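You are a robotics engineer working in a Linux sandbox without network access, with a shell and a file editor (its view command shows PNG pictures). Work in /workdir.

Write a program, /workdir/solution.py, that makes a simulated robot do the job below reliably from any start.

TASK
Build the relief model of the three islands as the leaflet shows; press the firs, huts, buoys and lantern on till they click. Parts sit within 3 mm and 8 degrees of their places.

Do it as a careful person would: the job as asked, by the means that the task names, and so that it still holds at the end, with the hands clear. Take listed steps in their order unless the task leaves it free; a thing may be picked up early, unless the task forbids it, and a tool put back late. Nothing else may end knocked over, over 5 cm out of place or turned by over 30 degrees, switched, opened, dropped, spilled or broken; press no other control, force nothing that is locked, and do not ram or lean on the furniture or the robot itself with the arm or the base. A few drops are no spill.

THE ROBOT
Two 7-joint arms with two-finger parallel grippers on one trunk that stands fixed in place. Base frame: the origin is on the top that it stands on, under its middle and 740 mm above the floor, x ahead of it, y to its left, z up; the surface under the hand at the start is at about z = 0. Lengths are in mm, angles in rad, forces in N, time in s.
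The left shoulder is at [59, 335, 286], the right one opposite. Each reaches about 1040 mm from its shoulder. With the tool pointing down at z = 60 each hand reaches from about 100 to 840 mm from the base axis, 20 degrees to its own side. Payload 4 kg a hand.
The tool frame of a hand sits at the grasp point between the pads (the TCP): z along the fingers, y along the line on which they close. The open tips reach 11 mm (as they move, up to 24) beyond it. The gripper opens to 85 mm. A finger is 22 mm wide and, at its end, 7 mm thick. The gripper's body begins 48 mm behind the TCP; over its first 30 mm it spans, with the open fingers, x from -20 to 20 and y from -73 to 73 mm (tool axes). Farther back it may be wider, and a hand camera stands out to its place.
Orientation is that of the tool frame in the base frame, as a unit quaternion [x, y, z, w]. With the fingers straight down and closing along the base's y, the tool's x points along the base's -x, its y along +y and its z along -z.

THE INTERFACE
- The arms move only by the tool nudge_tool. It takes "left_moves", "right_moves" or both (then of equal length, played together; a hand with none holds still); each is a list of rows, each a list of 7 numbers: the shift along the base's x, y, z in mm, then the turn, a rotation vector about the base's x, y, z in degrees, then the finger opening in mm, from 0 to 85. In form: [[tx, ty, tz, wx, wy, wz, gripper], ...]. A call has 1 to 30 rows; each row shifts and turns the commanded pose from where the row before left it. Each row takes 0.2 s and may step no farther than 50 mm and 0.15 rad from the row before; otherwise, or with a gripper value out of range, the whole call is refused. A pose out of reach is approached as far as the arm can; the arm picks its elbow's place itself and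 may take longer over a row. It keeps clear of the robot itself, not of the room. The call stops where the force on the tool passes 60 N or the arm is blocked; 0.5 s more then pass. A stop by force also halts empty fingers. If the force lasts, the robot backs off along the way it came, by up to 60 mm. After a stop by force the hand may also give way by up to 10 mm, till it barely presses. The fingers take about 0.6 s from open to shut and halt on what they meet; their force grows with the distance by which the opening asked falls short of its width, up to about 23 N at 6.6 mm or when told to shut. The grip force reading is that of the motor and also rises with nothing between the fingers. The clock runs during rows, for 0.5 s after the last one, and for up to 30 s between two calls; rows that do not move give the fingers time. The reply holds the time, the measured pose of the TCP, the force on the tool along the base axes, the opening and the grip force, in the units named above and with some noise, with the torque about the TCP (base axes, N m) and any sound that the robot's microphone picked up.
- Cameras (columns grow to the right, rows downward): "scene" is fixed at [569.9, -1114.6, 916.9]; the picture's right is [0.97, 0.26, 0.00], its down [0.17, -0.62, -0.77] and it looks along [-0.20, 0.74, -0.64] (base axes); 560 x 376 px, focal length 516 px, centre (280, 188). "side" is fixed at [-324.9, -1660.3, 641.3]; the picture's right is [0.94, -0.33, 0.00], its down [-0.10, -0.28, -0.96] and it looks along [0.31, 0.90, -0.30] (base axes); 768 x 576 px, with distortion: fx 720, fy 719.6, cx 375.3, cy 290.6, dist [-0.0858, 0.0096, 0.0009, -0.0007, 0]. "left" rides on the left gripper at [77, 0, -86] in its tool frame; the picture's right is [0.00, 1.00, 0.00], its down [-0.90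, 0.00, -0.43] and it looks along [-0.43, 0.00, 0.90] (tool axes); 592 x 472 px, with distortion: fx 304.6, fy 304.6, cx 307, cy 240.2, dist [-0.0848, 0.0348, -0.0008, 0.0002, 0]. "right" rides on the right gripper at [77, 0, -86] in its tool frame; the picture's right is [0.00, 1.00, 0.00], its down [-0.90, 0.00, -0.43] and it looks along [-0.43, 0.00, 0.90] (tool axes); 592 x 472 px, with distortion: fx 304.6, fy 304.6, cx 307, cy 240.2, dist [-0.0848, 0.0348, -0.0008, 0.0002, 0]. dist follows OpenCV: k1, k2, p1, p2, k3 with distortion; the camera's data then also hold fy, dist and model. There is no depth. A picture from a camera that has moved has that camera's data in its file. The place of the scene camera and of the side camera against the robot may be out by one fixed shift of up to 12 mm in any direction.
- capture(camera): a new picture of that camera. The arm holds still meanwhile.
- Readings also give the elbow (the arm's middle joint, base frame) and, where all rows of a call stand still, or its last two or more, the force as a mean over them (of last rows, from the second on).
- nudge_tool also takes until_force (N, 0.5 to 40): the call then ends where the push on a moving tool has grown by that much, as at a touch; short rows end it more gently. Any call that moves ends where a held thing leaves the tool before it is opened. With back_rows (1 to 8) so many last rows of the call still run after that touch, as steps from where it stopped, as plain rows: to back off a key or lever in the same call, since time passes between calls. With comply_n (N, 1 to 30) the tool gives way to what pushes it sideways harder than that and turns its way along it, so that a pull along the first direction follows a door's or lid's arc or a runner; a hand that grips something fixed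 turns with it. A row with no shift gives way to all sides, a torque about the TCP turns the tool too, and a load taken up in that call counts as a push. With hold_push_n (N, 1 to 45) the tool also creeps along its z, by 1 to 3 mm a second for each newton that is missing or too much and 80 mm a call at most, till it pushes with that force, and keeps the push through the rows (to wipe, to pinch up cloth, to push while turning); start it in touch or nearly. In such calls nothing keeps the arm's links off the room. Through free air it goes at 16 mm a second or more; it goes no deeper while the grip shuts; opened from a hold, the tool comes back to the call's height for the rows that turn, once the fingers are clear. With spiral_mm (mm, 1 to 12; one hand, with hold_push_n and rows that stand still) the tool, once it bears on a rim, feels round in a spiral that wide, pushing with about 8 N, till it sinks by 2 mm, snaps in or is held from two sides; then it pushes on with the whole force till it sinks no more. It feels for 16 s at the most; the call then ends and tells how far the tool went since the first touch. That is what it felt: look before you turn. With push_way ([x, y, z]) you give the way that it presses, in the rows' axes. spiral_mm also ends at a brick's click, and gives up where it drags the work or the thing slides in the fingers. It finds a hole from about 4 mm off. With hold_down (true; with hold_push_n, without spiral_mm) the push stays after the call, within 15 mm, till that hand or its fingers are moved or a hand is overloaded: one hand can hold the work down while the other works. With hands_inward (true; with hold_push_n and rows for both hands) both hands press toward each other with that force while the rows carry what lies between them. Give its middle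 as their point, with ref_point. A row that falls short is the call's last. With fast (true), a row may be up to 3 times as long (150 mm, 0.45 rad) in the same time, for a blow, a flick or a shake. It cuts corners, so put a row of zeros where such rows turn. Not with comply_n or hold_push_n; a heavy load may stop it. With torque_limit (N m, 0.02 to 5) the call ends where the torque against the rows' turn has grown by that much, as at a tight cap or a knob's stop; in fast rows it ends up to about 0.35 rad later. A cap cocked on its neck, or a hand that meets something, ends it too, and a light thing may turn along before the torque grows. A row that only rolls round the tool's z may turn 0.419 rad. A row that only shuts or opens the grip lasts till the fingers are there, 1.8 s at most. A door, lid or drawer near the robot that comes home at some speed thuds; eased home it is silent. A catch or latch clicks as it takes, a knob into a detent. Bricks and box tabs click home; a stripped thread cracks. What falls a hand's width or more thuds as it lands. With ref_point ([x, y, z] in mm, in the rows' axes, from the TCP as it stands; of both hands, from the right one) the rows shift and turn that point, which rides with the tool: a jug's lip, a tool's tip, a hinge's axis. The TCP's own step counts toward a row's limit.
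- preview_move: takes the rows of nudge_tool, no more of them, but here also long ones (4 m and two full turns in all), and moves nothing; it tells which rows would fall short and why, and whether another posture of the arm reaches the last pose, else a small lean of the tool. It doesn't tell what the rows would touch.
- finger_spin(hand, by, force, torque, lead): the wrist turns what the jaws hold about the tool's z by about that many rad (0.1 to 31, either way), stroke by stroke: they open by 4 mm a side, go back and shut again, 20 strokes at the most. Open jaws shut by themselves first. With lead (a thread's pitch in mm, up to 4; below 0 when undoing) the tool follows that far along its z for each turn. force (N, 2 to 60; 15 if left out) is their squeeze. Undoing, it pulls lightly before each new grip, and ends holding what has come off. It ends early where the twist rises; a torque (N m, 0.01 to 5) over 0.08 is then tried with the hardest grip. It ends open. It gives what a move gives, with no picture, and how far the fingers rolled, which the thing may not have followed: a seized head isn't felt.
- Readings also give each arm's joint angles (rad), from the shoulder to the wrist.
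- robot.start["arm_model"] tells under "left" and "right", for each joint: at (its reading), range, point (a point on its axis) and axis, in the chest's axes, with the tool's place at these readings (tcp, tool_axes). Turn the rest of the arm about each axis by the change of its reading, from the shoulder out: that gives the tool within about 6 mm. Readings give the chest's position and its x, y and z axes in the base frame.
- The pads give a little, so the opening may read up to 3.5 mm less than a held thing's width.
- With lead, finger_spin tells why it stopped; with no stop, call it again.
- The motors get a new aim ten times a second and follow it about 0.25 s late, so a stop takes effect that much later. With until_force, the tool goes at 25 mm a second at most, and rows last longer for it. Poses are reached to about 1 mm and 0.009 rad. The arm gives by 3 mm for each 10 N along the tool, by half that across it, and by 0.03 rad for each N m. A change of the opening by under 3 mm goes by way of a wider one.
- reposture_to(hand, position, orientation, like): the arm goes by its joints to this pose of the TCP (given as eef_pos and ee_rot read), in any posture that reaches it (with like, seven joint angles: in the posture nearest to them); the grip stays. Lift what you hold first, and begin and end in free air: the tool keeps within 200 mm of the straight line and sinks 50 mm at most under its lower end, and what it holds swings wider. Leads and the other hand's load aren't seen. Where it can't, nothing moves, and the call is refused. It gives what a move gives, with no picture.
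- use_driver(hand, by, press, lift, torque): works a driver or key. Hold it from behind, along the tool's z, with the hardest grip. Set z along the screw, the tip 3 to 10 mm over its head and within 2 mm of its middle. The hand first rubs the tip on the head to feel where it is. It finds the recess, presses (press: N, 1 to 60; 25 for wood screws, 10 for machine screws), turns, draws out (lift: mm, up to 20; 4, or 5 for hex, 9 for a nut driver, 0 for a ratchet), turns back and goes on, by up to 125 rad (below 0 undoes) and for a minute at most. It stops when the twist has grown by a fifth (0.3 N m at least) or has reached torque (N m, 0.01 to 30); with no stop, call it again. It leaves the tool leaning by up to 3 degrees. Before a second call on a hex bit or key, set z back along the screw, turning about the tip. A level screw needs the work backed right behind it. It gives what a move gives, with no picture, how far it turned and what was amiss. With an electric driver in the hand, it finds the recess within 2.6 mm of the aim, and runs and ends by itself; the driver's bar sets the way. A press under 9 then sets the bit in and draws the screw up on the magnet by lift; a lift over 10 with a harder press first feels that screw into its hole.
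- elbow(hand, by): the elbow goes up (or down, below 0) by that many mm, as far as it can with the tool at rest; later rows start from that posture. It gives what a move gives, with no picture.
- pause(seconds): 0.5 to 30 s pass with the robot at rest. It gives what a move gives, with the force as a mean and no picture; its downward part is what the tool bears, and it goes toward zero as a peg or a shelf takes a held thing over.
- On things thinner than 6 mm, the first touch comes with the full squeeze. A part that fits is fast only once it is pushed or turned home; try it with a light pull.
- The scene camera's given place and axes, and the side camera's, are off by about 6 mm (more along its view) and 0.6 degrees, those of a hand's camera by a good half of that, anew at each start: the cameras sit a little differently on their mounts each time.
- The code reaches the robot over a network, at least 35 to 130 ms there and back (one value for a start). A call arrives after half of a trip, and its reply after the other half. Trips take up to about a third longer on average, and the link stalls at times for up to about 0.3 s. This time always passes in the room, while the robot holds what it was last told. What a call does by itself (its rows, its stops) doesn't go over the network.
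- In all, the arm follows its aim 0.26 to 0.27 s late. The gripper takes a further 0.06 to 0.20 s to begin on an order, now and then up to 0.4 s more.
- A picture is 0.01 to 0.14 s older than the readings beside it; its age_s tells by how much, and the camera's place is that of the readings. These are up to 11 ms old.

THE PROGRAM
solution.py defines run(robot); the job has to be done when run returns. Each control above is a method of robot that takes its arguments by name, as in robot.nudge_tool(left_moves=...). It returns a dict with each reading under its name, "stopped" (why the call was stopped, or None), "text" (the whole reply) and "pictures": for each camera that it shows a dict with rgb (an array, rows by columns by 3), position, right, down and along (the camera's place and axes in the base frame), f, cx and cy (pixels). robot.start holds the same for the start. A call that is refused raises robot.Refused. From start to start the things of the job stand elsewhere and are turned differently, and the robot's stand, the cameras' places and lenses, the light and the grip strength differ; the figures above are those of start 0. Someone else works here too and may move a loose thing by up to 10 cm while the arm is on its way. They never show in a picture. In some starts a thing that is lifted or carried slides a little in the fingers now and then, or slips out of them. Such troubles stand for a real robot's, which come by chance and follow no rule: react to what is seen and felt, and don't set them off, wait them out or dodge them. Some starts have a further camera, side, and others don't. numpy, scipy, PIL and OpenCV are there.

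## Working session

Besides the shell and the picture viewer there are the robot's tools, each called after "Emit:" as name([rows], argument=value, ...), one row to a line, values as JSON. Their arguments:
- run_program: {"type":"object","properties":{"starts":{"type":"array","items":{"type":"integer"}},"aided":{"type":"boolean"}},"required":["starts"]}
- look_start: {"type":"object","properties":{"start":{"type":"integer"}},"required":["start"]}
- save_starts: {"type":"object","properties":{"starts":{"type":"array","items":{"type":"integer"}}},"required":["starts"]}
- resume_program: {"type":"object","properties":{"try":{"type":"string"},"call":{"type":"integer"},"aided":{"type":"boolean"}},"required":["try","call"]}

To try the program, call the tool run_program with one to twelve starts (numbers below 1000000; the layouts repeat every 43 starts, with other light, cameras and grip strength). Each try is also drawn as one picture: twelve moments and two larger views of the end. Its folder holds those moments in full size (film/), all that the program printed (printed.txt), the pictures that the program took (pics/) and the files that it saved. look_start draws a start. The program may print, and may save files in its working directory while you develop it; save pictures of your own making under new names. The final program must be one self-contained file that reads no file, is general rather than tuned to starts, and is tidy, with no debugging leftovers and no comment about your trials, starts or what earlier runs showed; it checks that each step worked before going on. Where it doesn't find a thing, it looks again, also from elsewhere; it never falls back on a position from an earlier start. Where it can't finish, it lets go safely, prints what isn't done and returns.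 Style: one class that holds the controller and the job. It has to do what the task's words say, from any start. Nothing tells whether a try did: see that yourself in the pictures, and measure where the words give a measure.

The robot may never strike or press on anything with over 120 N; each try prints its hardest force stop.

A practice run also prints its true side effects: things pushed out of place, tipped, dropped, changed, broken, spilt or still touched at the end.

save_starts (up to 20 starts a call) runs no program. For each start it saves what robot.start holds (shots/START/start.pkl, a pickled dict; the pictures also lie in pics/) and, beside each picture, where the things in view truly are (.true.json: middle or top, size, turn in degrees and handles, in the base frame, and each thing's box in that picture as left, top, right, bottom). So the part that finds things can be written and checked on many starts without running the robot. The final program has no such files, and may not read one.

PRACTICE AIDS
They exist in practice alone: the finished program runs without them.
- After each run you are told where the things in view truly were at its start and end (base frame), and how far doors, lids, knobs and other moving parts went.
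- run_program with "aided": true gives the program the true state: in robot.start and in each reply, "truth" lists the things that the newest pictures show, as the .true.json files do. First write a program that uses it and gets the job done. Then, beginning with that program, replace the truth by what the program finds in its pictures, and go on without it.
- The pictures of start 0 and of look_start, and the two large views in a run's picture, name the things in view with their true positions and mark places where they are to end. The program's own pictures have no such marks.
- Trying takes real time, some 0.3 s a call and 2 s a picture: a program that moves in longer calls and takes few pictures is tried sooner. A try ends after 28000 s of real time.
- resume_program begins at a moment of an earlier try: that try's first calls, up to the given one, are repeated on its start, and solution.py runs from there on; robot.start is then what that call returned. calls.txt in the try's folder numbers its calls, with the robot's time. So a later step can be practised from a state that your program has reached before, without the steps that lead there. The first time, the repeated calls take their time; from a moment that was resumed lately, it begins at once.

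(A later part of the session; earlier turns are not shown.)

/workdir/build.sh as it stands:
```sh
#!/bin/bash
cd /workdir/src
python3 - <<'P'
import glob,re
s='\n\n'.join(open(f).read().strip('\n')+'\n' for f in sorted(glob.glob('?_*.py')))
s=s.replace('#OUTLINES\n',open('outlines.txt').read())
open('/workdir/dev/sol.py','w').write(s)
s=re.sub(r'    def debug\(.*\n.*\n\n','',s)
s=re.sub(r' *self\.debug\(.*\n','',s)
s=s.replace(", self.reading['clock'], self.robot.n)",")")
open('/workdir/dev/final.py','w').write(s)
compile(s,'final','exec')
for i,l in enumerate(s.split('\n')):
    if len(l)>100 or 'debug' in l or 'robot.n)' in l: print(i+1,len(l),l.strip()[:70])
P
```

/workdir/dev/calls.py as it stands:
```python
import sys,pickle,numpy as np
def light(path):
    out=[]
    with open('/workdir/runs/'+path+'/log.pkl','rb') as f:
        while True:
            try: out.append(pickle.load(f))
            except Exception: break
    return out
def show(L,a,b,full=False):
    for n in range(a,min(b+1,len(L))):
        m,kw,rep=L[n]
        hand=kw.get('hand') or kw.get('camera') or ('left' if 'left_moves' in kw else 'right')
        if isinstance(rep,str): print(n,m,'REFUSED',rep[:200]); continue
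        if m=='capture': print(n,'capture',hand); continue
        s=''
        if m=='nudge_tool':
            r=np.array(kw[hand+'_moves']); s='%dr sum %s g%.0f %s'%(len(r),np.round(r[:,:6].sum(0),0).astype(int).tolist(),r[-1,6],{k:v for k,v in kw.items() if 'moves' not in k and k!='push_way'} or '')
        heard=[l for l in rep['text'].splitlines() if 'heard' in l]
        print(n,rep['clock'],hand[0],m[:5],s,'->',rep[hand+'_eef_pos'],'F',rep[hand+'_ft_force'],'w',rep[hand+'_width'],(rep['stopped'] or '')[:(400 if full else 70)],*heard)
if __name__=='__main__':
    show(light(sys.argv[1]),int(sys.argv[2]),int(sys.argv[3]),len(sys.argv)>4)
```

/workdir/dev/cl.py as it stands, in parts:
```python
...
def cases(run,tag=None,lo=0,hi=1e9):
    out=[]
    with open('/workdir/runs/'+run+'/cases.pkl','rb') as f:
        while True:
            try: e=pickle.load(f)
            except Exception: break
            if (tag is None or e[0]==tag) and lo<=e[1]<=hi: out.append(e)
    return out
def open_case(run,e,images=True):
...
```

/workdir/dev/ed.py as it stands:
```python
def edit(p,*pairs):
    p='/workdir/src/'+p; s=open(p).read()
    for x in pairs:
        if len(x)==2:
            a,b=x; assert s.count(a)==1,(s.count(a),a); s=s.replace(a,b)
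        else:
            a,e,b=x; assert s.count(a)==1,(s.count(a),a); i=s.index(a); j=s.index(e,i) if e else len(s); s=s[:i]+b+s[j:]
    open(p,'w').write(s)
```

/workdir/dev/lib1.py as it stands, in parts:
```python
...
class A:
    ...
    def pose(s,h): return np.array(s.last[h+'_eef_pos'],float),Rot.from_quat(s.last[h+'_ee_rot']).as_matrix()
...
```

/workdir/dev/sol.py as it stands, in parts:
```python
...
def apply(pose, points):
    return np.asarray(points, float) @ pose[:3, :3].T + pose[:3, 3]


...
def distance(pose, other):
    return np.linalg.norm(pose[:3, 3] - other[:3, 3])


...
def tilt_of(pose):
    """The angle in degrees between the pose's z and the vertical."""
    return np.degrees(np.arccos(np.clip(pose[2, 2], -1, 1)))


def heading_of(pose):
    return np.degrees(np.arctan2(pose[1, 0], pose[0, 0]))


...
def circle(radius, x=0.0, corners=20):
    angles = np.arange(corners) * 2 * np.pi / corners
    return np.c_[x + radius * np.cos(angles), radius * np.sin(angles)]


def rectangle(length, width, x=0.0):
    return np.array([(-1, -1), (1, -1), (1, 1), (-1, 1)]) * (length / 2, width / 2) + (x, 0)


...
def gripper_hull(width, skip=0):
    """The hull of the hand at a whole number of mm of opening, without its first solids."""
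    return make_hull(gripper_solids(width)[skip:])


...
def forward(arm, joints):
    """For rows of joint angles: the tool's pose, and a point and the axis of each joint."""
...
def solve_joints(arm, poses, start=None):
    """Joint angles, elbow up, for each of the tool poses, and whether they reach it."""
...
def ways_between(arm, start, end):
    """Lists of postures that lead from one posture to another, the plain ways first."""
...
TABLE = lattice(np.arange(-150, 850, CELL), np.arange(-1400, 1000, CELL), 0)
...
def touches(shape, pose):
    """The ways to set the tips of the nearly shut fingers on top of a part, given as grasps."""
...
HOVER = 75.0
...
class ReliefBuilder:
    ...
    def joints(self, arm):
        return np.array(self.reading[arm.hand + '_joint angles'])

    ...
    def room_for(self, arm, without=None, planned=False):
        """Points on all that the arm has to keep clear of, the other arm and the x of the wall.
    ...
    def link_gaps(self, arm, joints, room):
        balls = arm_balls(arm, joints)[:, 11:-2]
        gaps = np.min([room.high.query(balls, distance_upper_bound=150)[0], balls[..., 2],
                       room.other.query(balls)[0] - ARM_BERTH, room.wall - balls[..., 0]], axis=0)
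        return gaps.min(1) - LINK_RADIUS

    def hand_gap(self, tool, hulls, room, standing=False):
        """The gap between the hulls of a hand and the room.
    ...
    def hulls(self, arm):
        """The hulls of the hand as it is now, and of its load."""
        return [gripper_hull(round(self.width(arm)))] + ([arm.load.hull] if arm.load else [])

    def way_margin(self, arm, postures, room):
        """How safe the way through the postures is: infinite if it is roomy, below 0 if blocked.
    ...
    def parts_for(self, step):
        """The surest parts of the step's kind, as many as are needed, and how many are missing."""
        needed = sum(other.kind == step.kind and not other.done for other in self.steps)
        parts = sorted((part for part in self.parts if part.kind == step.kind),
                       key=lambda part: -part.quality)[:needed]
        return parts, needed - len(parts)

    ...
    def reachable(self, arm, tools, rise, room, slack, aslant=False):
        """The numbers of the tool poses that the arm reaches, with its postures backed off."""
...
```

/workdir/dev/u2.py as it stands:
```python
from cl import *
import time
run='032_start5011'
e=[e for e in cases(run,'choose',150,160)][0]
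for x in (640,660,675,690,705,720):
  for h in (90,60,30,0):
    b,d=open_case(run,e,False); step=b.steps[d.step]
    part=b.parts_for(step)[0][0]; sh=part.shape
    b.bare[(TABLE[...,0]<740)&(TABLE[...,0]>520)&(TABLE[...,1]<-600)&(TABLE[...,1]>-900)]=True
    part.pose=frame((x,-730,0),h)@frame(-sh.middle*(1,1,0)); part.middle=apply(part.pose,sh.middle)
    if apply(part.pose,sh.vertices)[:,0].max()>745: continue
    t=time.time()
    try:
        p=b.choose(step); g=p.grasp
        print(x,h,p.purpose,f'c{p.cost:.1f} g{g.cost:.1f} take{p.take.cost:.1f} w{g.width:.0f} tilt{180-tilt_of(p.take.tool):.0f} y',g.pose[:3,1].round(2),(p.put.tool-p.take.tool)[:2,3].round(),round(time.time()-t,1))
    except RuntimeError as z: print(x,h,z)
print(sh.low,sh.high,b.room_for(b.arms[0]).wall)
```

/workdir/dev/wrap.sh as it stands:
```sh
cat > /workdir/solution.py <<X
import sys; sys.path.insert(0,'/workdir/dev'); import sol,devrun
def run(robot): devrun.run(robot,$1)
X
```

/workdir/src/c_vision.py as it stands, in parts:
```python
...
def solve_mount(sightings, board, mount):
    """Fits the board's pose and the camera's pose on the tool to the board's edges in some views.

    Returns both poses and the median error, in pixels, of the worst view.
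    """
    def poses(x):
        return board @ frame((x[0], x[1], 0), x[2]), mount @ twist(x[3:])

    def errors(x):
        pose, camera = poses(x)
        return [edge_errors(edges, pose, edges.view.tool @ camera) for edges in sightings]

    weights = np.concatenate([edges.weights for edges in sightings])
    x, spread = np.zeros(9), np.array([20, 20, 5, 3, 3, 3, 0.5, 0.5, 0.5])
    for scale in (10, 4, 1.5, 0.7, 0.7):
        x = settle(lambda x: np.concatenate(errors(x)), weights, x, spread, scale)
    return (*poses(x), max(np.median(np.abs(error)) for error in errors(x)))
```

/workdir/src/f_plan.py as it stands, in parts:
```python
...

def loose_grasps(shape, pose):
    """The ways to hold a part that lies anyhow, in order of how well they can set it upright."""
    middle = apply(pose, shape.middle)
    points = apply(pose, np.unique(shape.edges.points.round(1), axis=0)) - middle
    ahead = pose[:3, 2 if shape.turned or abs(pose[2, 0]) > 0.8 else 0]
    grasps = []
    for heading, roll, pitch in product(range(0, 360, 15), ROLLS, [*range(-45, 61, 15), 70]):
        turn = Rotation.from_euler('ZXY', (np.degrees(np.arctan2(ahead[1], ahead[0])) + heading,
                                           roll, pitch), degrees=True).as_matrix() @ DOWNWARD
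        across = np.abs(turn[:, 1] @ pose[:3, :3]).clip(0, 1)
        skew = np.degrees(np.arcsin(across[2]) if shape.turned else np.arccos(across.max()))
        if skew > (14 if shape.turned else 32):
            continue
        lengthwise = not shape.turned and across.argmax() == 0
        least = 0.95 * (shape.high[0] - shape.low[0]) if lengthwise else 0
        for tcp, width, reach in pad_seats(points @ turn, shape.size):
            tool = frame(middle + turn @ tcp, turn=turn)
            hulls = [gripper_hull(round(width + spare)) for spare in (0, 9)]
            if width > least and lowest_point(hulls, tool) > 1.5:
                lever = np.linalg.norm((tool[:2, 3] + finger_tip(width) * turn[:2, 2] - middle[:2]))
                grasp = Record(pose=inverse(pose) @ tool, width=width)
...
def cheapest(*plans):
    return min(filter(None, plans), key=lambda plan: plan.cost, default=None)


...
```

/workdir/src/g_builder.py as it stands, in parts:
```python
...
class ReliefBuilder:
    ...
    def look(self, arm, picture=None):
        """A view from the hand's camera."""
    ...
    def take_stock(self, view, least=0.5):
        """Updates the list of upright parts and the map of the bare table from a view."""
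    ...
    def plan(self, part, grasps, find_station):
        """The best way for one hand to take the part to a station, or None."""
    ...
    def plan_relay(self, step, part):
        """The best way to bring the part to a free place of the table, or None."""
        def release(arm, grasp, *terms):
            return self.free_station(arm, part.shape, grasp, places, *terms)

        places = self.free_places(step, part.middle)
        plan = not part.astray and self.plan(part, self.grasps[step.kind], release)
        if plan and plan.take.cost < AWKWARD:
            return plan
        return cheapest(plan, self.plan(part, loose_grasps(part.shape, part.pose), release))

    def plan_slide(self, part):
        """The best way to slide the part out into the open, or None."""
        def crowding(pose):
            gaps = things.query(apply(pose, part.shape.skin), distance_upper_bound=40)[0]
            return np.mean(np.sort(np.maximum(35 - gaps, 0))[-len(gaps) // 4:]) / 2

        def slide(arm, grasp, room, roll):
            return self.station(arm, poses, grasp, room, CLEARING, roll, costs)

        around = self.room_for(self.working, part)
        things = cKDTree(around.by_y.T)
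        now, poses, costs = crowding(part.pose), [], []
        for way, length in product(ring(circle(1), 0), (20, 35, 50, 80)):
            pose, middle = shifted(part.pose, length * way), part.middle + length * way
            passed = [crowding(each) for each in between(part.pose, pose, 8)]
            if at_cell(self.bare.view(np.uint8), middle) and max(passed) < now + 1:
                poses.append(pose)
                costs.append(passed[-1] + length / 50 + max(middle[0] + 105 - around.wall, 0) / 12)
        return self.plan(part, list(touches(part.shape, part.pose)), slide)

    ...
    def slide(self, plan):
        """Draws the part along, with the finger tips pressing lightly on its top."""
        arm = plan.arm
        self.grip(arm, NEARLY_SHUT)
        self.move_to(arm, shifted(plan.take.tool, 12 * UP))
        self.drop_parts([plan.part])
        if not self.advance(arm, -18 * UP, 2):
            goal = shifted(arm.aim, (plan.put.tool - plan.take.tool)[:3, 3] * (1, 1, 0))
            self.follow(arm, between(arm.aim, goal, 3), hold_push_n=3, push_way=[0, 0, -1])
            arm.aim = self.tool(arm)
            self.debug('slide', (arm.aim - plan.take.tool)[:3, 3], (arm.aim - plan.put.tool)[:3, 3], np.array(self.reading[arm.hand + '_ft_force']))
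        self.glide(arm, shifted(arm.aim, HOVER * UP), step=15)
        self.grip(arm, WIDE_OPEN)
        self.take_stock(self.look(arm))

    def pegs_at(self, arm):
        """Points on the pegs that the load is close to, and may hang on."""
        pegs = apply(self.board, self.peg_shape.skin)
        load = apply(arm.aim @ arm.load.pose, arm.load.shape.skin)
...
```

```bash
cd /workdir; cat runs/033_start5011/trace.txt; cd dev; python3 calls.py 033_start5011 8 25 | cut -c1-260
```

```text
    STEP long sand 526.00 0
    STEP oval sand 526.00 0
    STEP round sand 526.00 0
    STEP long meadow 526.00 0
    board 0.92 0.31 [-0.1  0.3] 0.01
    examine [ 381.5 -381.8   18. ] 0.76 1.00 [ 379.2 -382.5   35.2] 0.07
    board 0.87 0.37 [-0.1 -0.5] 0.08
    seen 0.84 1.00 [-0.2  0.  -0.1]
    STEP oval meadow 554.20 12
    confirm 0.00 1.00 [-1.   1.4 -0. ] 0.79
Setback: the oval meadow is not where it was seen. 563.1 17
Setback: no hand can take the oval meadow. 565.8 18
Setback: no hand can take the oval meadow. 574.8 22
Setback: no hand can take the oval meadow. 579.4 24
Not done: oval meadow.
8 549.2 r repos  -> [381.7, -360.0, 151.2] F [0.8, -0.9, 0.5] w 85.1 
9 capture right
10 552.9 r nudge 2r sum [0, 0, 0, 0, 0, 0] g61  -> [381.5, -359.1, 151.1] F [1.2, -0.2, 0.1] w 61.2 
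11 554.2 r repos  -> [380.4, -382.5, 160.3] F [0.3, -0.4, 0.8] w 61.2 
12 capture right
13 555.9 r nudge 2r sum [0, 0, 0, 0, 0, 0] g55  -> [380.1, -382.2, 160.0] F [-0.3, 0.3, -0.8] w 55.0 
14 557.5 r repos  -> [405.8, -390.9, 243.8] F [-0.4, -0.4, -0.1] w 55.0 
15 560.6 r repos  -> [480.5, -689.8, 270.7] F [0.4, 0.8, -0.3] w 55.0 
16 563.1 r repos  -> [582.9, -731.2, 101.8] F [0.4, 0.4, 0.2] w 55.0 
17 capture right
18 565.8 r nudge 9r sum [0, 0, 10, 0, 0, 0] g55 {'until_force': 10} -> [582.8, -731.1, 112.6] F [0.4, -0.5, 0.8] w 55.0 
19 571.6 r nudge 9r sum [0, 0, 10, 0, 0, 0] g55 {'until_force': 10} -> [582.7, -731.0, 122.5] F [0.0, 0.1, 0.5] w 55.0 
20 573.1 r nudge 2r sum [0, 0, 0, 0, 0, 0] g85  -> [582.7, -731.0, 122.4] F [-0.7, 0.5, -0.1] w 85.2 
21 574.8 r repos  -> [539.8, -794.8, 227.5] F [-0.3, -0.5, 0.4] w 85.2 
22 capture right
23 579.4 r repos  -> [540.0, -794.5, 227.5] F [-0.4, 0.3, -0.3] w 85.2 
24 capture right
25 586.9 r repos  -> [61.1, -681.2, 338.8] F [0.0, -0.6, -0.7] w 85.2 
```

```bash
cd /workdir/dev; cat > u3.py <<'E'
from cl import *
run=sys.argv[1]
e=cases(run,'choose',int(sys.argv[2]))[0]
b,d=open_case(run,e,False); step=b.steps[d.step]; part=b.parts_for(step)[0][0]; arm=b.arms[0]
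room=b.room_for(arm,part,planned=True); print(part.middle,heading_of(part.pose),room.wall)
T=touches(part.shape,part.pose)
import collections
C=collections.Counter()
for g in T:
    tool=part.pose@g.pose; lean=round(180-tilt_of(tool))
    r=b.reachable(arm,[tool],HOVER,room,3.0)
    gap=b.hand_gap(tool,[gripper_hull(15),gripper_hull(6)],room,standing=True)
    j,s=solve_joints(arm,[tool])
    if gap>0: print(lean,tool[:3,2].round(2),tool[:3,0].round(2),tool[:3,3].round(),'gap',round(gap,1),bool(r),s,b.link_gaps(arm,j,room).round())
im=np.zeros((700,700,3),np.uint8); f=lambda p:np.c_[(-500-p[:,1])*1.7,(800-p[:,0])*1.7].astype(int)
for u,v in f(TABLE[b.bare]): cv2.rectangle(im,(u-4,v-4),(u+4,v+4),(60,60,60),-1)
P=room.by_y.T; P=P[P[:,2].argsort()]
for (u,v),z in zip(f(P),P[:,2]): cv2.circle(im,(u,v),1,(255,int(min(z*1.5,255)),0) if z>31 else (0,0,255),-1)
for u,v in f(apply(part.pose,part.shape.skin)): cv2.circle(im,(u,v),1,(0,255,0),-1)
cv2.imwrite('../view/a.png',im)
E
python3 u3.py 033_start5011 22 | head -50
```

```text
[ 725.32 -677.28    5.5 ] 90.90239604365233 745.0
```

View /workdir/view/a.png

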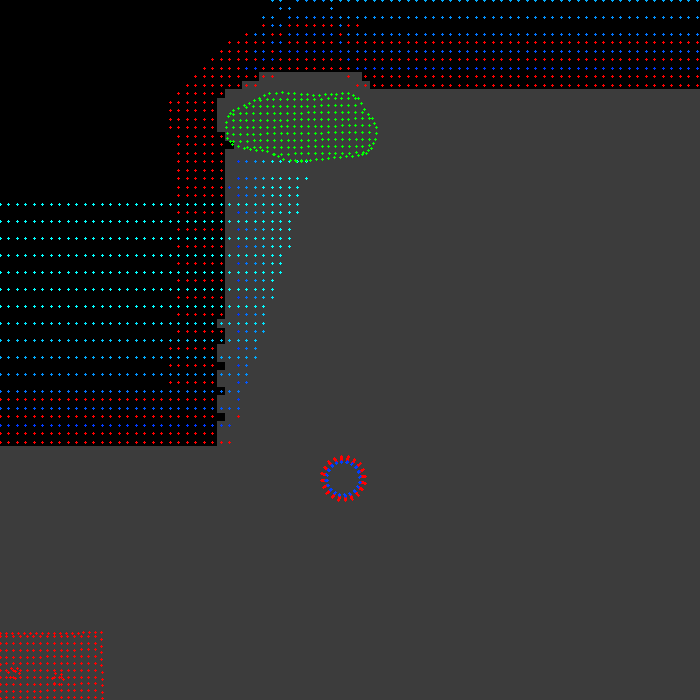

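Emit:
resume_program(try="031_start5011", call=203)

```text
start 5011: the program ran to its end; ended at 696 s after 98 calls; force stops 0; side effects: none; picture: runs/034_start5011/film.png
truly, at the start (base frame, mm): blue sea board middle [332.0, -420.0, 52.0], turned -90.0 degrees; long sand layer middle [136.0, -676.0, 6.0], turned -176.0 degrees; long meadow layer middle [489.0, -407.0, 6.0], turned -90.0 degrees; long forest layer middle [305.0, -193.0, 6.0], turned -15.0 degrees; long hilltop layer middle [415.0, -149.0, 6.0], turned 159.0 degrees; round sand layer middle [176.0, -263.0, 6.0], turned -69.0 degrees; round meadow layer middle [230.0, -782.0, 6.0], turned -150.0 degrees; round rock layer middle [178.0, -465.0, 6.0], turned -105.0 degrees; oval sand layer middle [484.0, -260.0, 6.0], turned -91.0 degrees; oval meadow layer middle [582.0, -740.0, 6.0], turned 86.0 degrees; lighthouse tower middle [519.0, -702.0, 22.0], turned -111.0 degrees; orange model boat middle [546.0, -160.0, 10.0], turned 90.0 degrees; purple model boat middle [275.0, -48.0, 10.0], turned -25.0 degrees; model fir middle [368.0, -644.0, 19.0], turned 94.0 degrees; model fir middle [159.0, -23.0, 19.0], turned 4.0 degrees; model fir middle [326.0, -644.0, 19.0], turned 49.0 degrees
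truly, at the end (base frame, mm): blue sea board middle [332.0, -420.0, 52.0], turned -90.0 degrees; long sand layer middle [379.0, -382.0, 24.0], turned -80.0 degrees; long meadow layer middle [380.0, -383.0, 35.0], turned -80.0 degrees; long forest layer middle [305.0, -193.0, 6.0], turned -15.0 degrees; long hilltop layer middle [415.0, -149.0, 6.0], turned 159.0 degrees; round sand layer middle [320.0, -508.0, 24.0], turned -28.0 degrees; round meadow layer middle [230.0, -782.0, 6.0], turned -150.0 degrees; round rock layer middle [178.0, -465.0, 6.0], turned -105.0 degrees; oval sand layer middle [282.0, -353.0, 24.0], turned -98.0 degrees; oval meadow layer middle [283.0, -353.0, 35.0], turned -98.0 degrees; lighthouse tower middle [519.0, -702.0, 22.0], turned -111.0 degrees; orange model boat middle [546.0, -160.0, 10.0], turned 90.0 degrees; purple model boat middle [275.0, -48.0, 10.0], turned -25.0 degrees; model fir middle [368.0, -644.0, 19.0], turned 94.0 degrees; model fir middle [159.0, -23.0, 19.0], turned 4.0 degrees; model fir middle [326.0, -644.0, 19.0], turned 49.0 degrees
5 setbacks; The model is built. real 139 cpu 23
```

```bash
cd /workdir; cat runs/034_start5011/trace.txt
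```

```text
    STEP long sand 460.10 0
    STEP oval sand 460.10 0
    STEP round sand 460.10 0
    STEP long meadow 460.10 0
    board 0.91 0.31 [-0.   0.4] 0.01
    examine [ 381.5 -381.9   18. ] 0.78 1.00 [ 379.4 -382.6   35.4] 0.36
    board 0.87 0.35 [-0.2 -0.3] 0.05
    seen 0.87 1.00 [-0.1  0.1  0. ]
    STEP oval meadow 488.30 12
    confirm 0.00 1.00 [-0.2  0.5 -0. ] 0.79
Setback: the oval meadow is not where it was seen. 497.4 17
    confirm 0.80 1.00 [-0.8  0.1 -0. ] 0.79
    plan right slide 8.37 [-31.7   5.1  37.4] 35.00 35.00 [ 721.8 -710.     5.5] 0.95
    slide [-75.9 -24.4  -0.4] [-0.6  0.4 -0.4] [1.4 0.3 3.3]
    confirm 0.92 1.00 [ 0.5  0.2 -0. ] 0.75
    plan right relay 4.03 [-5.9  0.7 24.7] 0.00 0.00 [ 655.5 -732.2    5.5] 0.95
    pick [-0.3 -0.3  0.3] -0.92
    put down 3.38 [630.1 -79.9   0. ] 0.00 0.23
Setback: the right arm has no clear way. 551.0 38
    put down 3.63 [495.1 -49.9   0. ] 0.00 0.23
Setback: the right arm has no clear way. 556.0 40
    put down 3.64 [570.1 -34.9   0. ] 0.00 0.23
Setback: the right arm has no clear way. 559.0 41
    put down 3.78 [645.1  -5.    0. ] 0.00 0.23
Setback: the right arm has no clear way. 561.7 42
    confirm 0.93 1.00 [ 0.3  0.1 -0. ] 0.81
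    confirm 0.88 1.00 [ 0.  -0.7 -0. ] 0.95
    plan right relay 8.11 [15.9 -2.3 26. ] 7.00 7.00 [ 656.5 -732.3    5.5] 0.95
    pick [-0.1  0.   0.6] -1.47
    put down 3.76 [405.1 -19.9   0. ] 0.00 7.14
    board 0.95 0.31 [0.3 0.6] -0.01
    confirm 0.81 1.00 [ 0.4 -1.1 -0. ] 0.50
    plan left seat 3.46 [ 0.1  0.6 24.7] 0.00 0.00 [405.4 -21.1   5.5] 0.95
    pick [ 0.1 -1.  -0.2] -0.54
    grip 0.82 [ 0.   0.2 -0. ] 0.84 [-0.   0.3  0. ] 0.32 0.00
    board 0.89 0.23 [1.  0.1] 0.46
    feel [-0.2 -0.2 -0. ] [ 0.5  0.7 -1. ] (np.False_, np.False_, True) [-0.3 -0.1 -1.3]
    low 0.11 [ 0. -0.] [-0.4 -0.1  0.7] 
    board 0.89 0.33 [-0.1  0.3] -0.02
    seen 0.89 1.00 [-0.1 -0.2 -0.6]
The model is built.
```

```bash
cd /workdir/dev; cat > u4.py <<'E'
from cl import *
run=sys.argv[1]
for e in cases(run,'way')[:4:3]:
    b,d=open_case(run,e,False); arm=[a for a in b.arms if a.hand==d.hand][0]
    room=b.room_for(arm); print(e[1],b.joints(arm),d.joints.round(2),arm.aim[:3,3],arm.aim[:3,0])
    for k,op in enumerate(islice(ways_between(arm,b.joints(arm),d.joints),10)):
        path=np.vstack([np.linspace(a,c,int(np.abs(c-a).max()/0.06)+2) for a,c in zip(op,op[1:])])
        tools=forward(arm,path)[0]; lg=b.link_gaps(arm,path,room); hg=np.array([b.hand_gap(t,b.hulls(arm),room) for t in tools])
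        print(k,round(b.way_margin(arm,op,room),1),'link',lg[[0,lg.argmin(),-1]].round(),tools[lg.argmin(),:3,3].round(),'hand',hg[[0,hg.argmin(),-1]].round(),tools[hg.argmin(),:3,3].round())
E
python3 u4.py 034_start5011
```

```text
38 [-0.6   1.32  0.    0.2   0.    1.63 -1.29] [ 0.41  1.    0.    1.1   0.    1.05 -0.96] [ 653.22 -737.72  100.  ] [-0.32 -0.95 -0.  ]
0 -53.3 link [ 19. -53.  41.] [ 748. -420.   74.] hand [ 11. -80.  10.] [ 746. -378.   71.]
1 -43.1 link [ 19. -43.  41.] [ 678. -181.   81.] hand [ 11. -46.  10.] [ 716. -489.  141.]
2 -29.2 link [ 19. -29.  41.] [ 662. -185.  106.] hand [ 11. -21.  10.] [ 691. -598.  158.]
3 -10.3 link [ 19. -10.  41.] [ 705. -414.  155.] hand [ 11. -37.  10.] [ 703. -375.  152.]
4 -7.4 link [19. 19. 41.] [ 653. -739.  101.] hand [11.  2. 10.] [616. -92.  97.]
5 -7.7 link [19. 19. 41.] [ 653. -739.  101.] hand [11.  2. 10.] [ 588. -103.  150.]
6 -26.5 link [ 19. -26.  41.] [ 684. -186.  119.] hand [ 11. -54.  10.] [ 717. -337.  137.]
7 -7.5 link [19. 19. 41.] [ 653. -739.  101.] hand [11.  3. 10.] [ 606. -706.  210.]
8 -33.3 link [19. 13. 41.] [ 682. -337.  211.] hand [ 11. -23.  10.] [ 680. -263.  201.]
9 -7.6 link [19. 19. 41.] [ 653. -739.  101.] hand [11.  2. 10.] [ 607. -707.  208.]
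42 [-0.6   1.33  0.    0.14  0.    1.68 -1.29] [ 0.5   1.11  0.    0.84  0.    1.2  -1.58] [ 653.22 -737.72  112.  ] [-0.32 -0.95 -0.  ]
0 -70.6 link [ 19. -71.  47.] [ 765. -387.   81.] hand [  9. -94.  14.] [ 765. -387.   81.]
1 -36.6 link [ 19. -37.  47.] [ 731. -478.  148.] hand [  9. -60.  14.] [ 731. -478.  148.]
2 -19.4 link [ 19. -19.  47.] [ 684. -152.  123.] hand [  9. -32.  14.] [ 703. -548.  179.]
3 -28.5 link [ 19. -28.  47.] [ 723. -384.  162.] hand [  9. -52.  14.] [ 723. -384.  162.]
4 -9.6 link [19. 19. 47.] [ 654. -738.  112.] hand [ 9.  0. 14.] [ 627. -343.  258.]
5 -8.1 link [19. 19. 47.] [ 654. -738.  112.] hand [ 9.  1. 14.] [ 610. -708.  214.]
6 -45.4 link [ 19. -45.  47.] [ 740. -346.  146.] hand [  9. -69.  14.] [ 740. -346.  146.]
7 -8.4 link [19. 19. 47.] [ 654. -738.  112.] hand [ 9.  1. 14.] [ 609. -707.  217.]
8 -13.3 link [ 19. -13.  47.] [ 708. -270.  211.] hand [  9. -38.  14.] [ 708. -270.  211.]
9 -8.4 link [19. 19. 47.] [ 654. -738.  112.] hand [ 9.  1. 14.] [ 609. -707.  217.]
```

```bash
cd /workdir/dev; python3 - <<'E'
from ed import edit
edit('f_plan.py',
("""def loose_grasps(shape, pose):
""","""def loose_grasps(shape, pose, astray):
"""),
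("""        if skew > (14 if shape.turned else 32):
""","""        if skew > (14 if shape.turned else 32 if astray else 16):
"""))
edit('g_builder.py',
("""        return cheapest(plan, self.plan(part, loose_grasps(part.shape, part.pose), release))
""","""        grasps = loose_grasps(part.shape, part.pose, part.astray)
        return cheapest(plan, self.plan(part, grasps, release))
"""),
("""        self.take_stock(self.look(arm))

    def pegs_at""","""        self.take_stock(self.look(arm))
        if any(distance(part.pose, plan.part.pose) < 8 for part in self.parts):
            raise RuntimeError(f'the {plan.part.kind} did not slide')

    def pegs_at"""),
("list(touches(part.shape, part.pose))","touches(part.shape, part.pose)"))
E
cd ..; ./build.sh; cd dev; python3 u2.py | grep -v seat; cat t6.py | head -30
```

```text
640 90 relay c3.3 g0.0 take0.0 w40 tilt0 y [0.07 1.   0.  ] [-10. 650.] 0.9
660 90 relay c3.8 g0.5 take0.0 w40 tilt0 y [0.1  0.99 0.  ] [-35. 647.] 0.8
675 90 slide c2.9 g2.0 take0.2 w6 tilt20 y [0.87 0.5  0.  ] [-35.   0.] 2.7
690 90 slide c3.2 g2.0 take0.2 w6 tilt20 y [0.87 0.5  0.  ] [-50.   0.] 2.3
690 60 slide c3.2 g2.0 take0.2 w6 tilt20 y [0.5  0.87 0.  ] [-50.   0.] 1.6
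705 90 slide c4.3 g2.0 take0.7 w6 tilt20 y [ 1. -0.  0.] [-76.  25.] 2.1
705 60 slide c4.0 g2.0 take0.4 w6 tilt20 y [0.87 0.5  0.  ] [-76.  25.] 1.5
720 90 slide c8.6 g5.0 take1.7 w6 tilt50 y [1. 0. 0.] [-76. -25.] 2.0
[-44.  -20.1   0. ] [44.1 20.3 11. ] 745.0
from t5 import *
from scipy.optimize import least_squares
def gather(run,more=True):
    b,a,V=calib_views(run)
    g=cases(run,'grip')[0]
    S=[]
    for e in cases(run,'stock',0,g[1])+[g]:
        bb,d=open_case(run,e); v=d.views[0]
        if v.hand!=a.hand: continue
        if e[0]=='grip':
            aa=[x for x in bb.arms if x.hand==a.hand][0]; v=covered(v,[(aa.load.shape,v.tool@aa.load.pose)])
        m=b.match_board(v,b.board,(5,5,4,.6,.6,2),(10,6,4,2.5,2))
        if m.score>.6 and m.share>.15: S.append(m.edges); m.edges.tag=e[0]
    return b,a,S
def solve(b,a,S,free):
    f0=S[0].view.focal.copy(); c0=S[0].view.centre.copy(); l0=S[0].view.lens.copy()
    idx=list(range(9))+free
    def full(x):
        p=np.zeros(17); p[idx]=x; return p
    def errs(x):
        p=full(x); board=frame(b.board[:3,3])@twist((p[0],p[1],p[9],p[10],p[11],p[2]))@frame(yaw=heading_of(b.board)); m=a.mount@twist(p[3:9]); out=[]
        for e in S:
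            e.view.focal=f0*(1+p[12]/100); e.view.centre=c0+p[13:15]; e.view.lens=l0+(p[15]/100,0,0,0,0)
            out.append(edge_errors(e,board,e.view.tool@m)*np.sqrt(e.weights))
            e.view.focal,e.view.centre,e.view.lens=f0,c0,l0
        return out
    r=least_squares(lambda x:np.r_[np.concatenate(errs(x)),x*.01],np.zeros(len(idx)),loss='cauchy',f_scale=.5,diff_step=None)
    p=full(r.x); m=a.mount@twist(p[3:9])
    return m,p,r.cost,[np.median(np.abs(e)) for e in errs(r.x)]
if __name__=='__main__':
```

```bash
cd /workdir/dev; python3 - <<'E'
from ed import edit
edit('c_vision.py',("np.array([20, 20, 5, 3, 3, 3, 0.5, 0.5, 0.5])","np.array([20, 20, 5, 4, 4, 4, 0.25, 0.25, 0.25])"))
E
cd ..; ./build.sh; bash dev/wrap.sh "inject={}"; df -h /workdir | tail -1
```

```text
/dev/vda        252G   10G   72G  13% /
```

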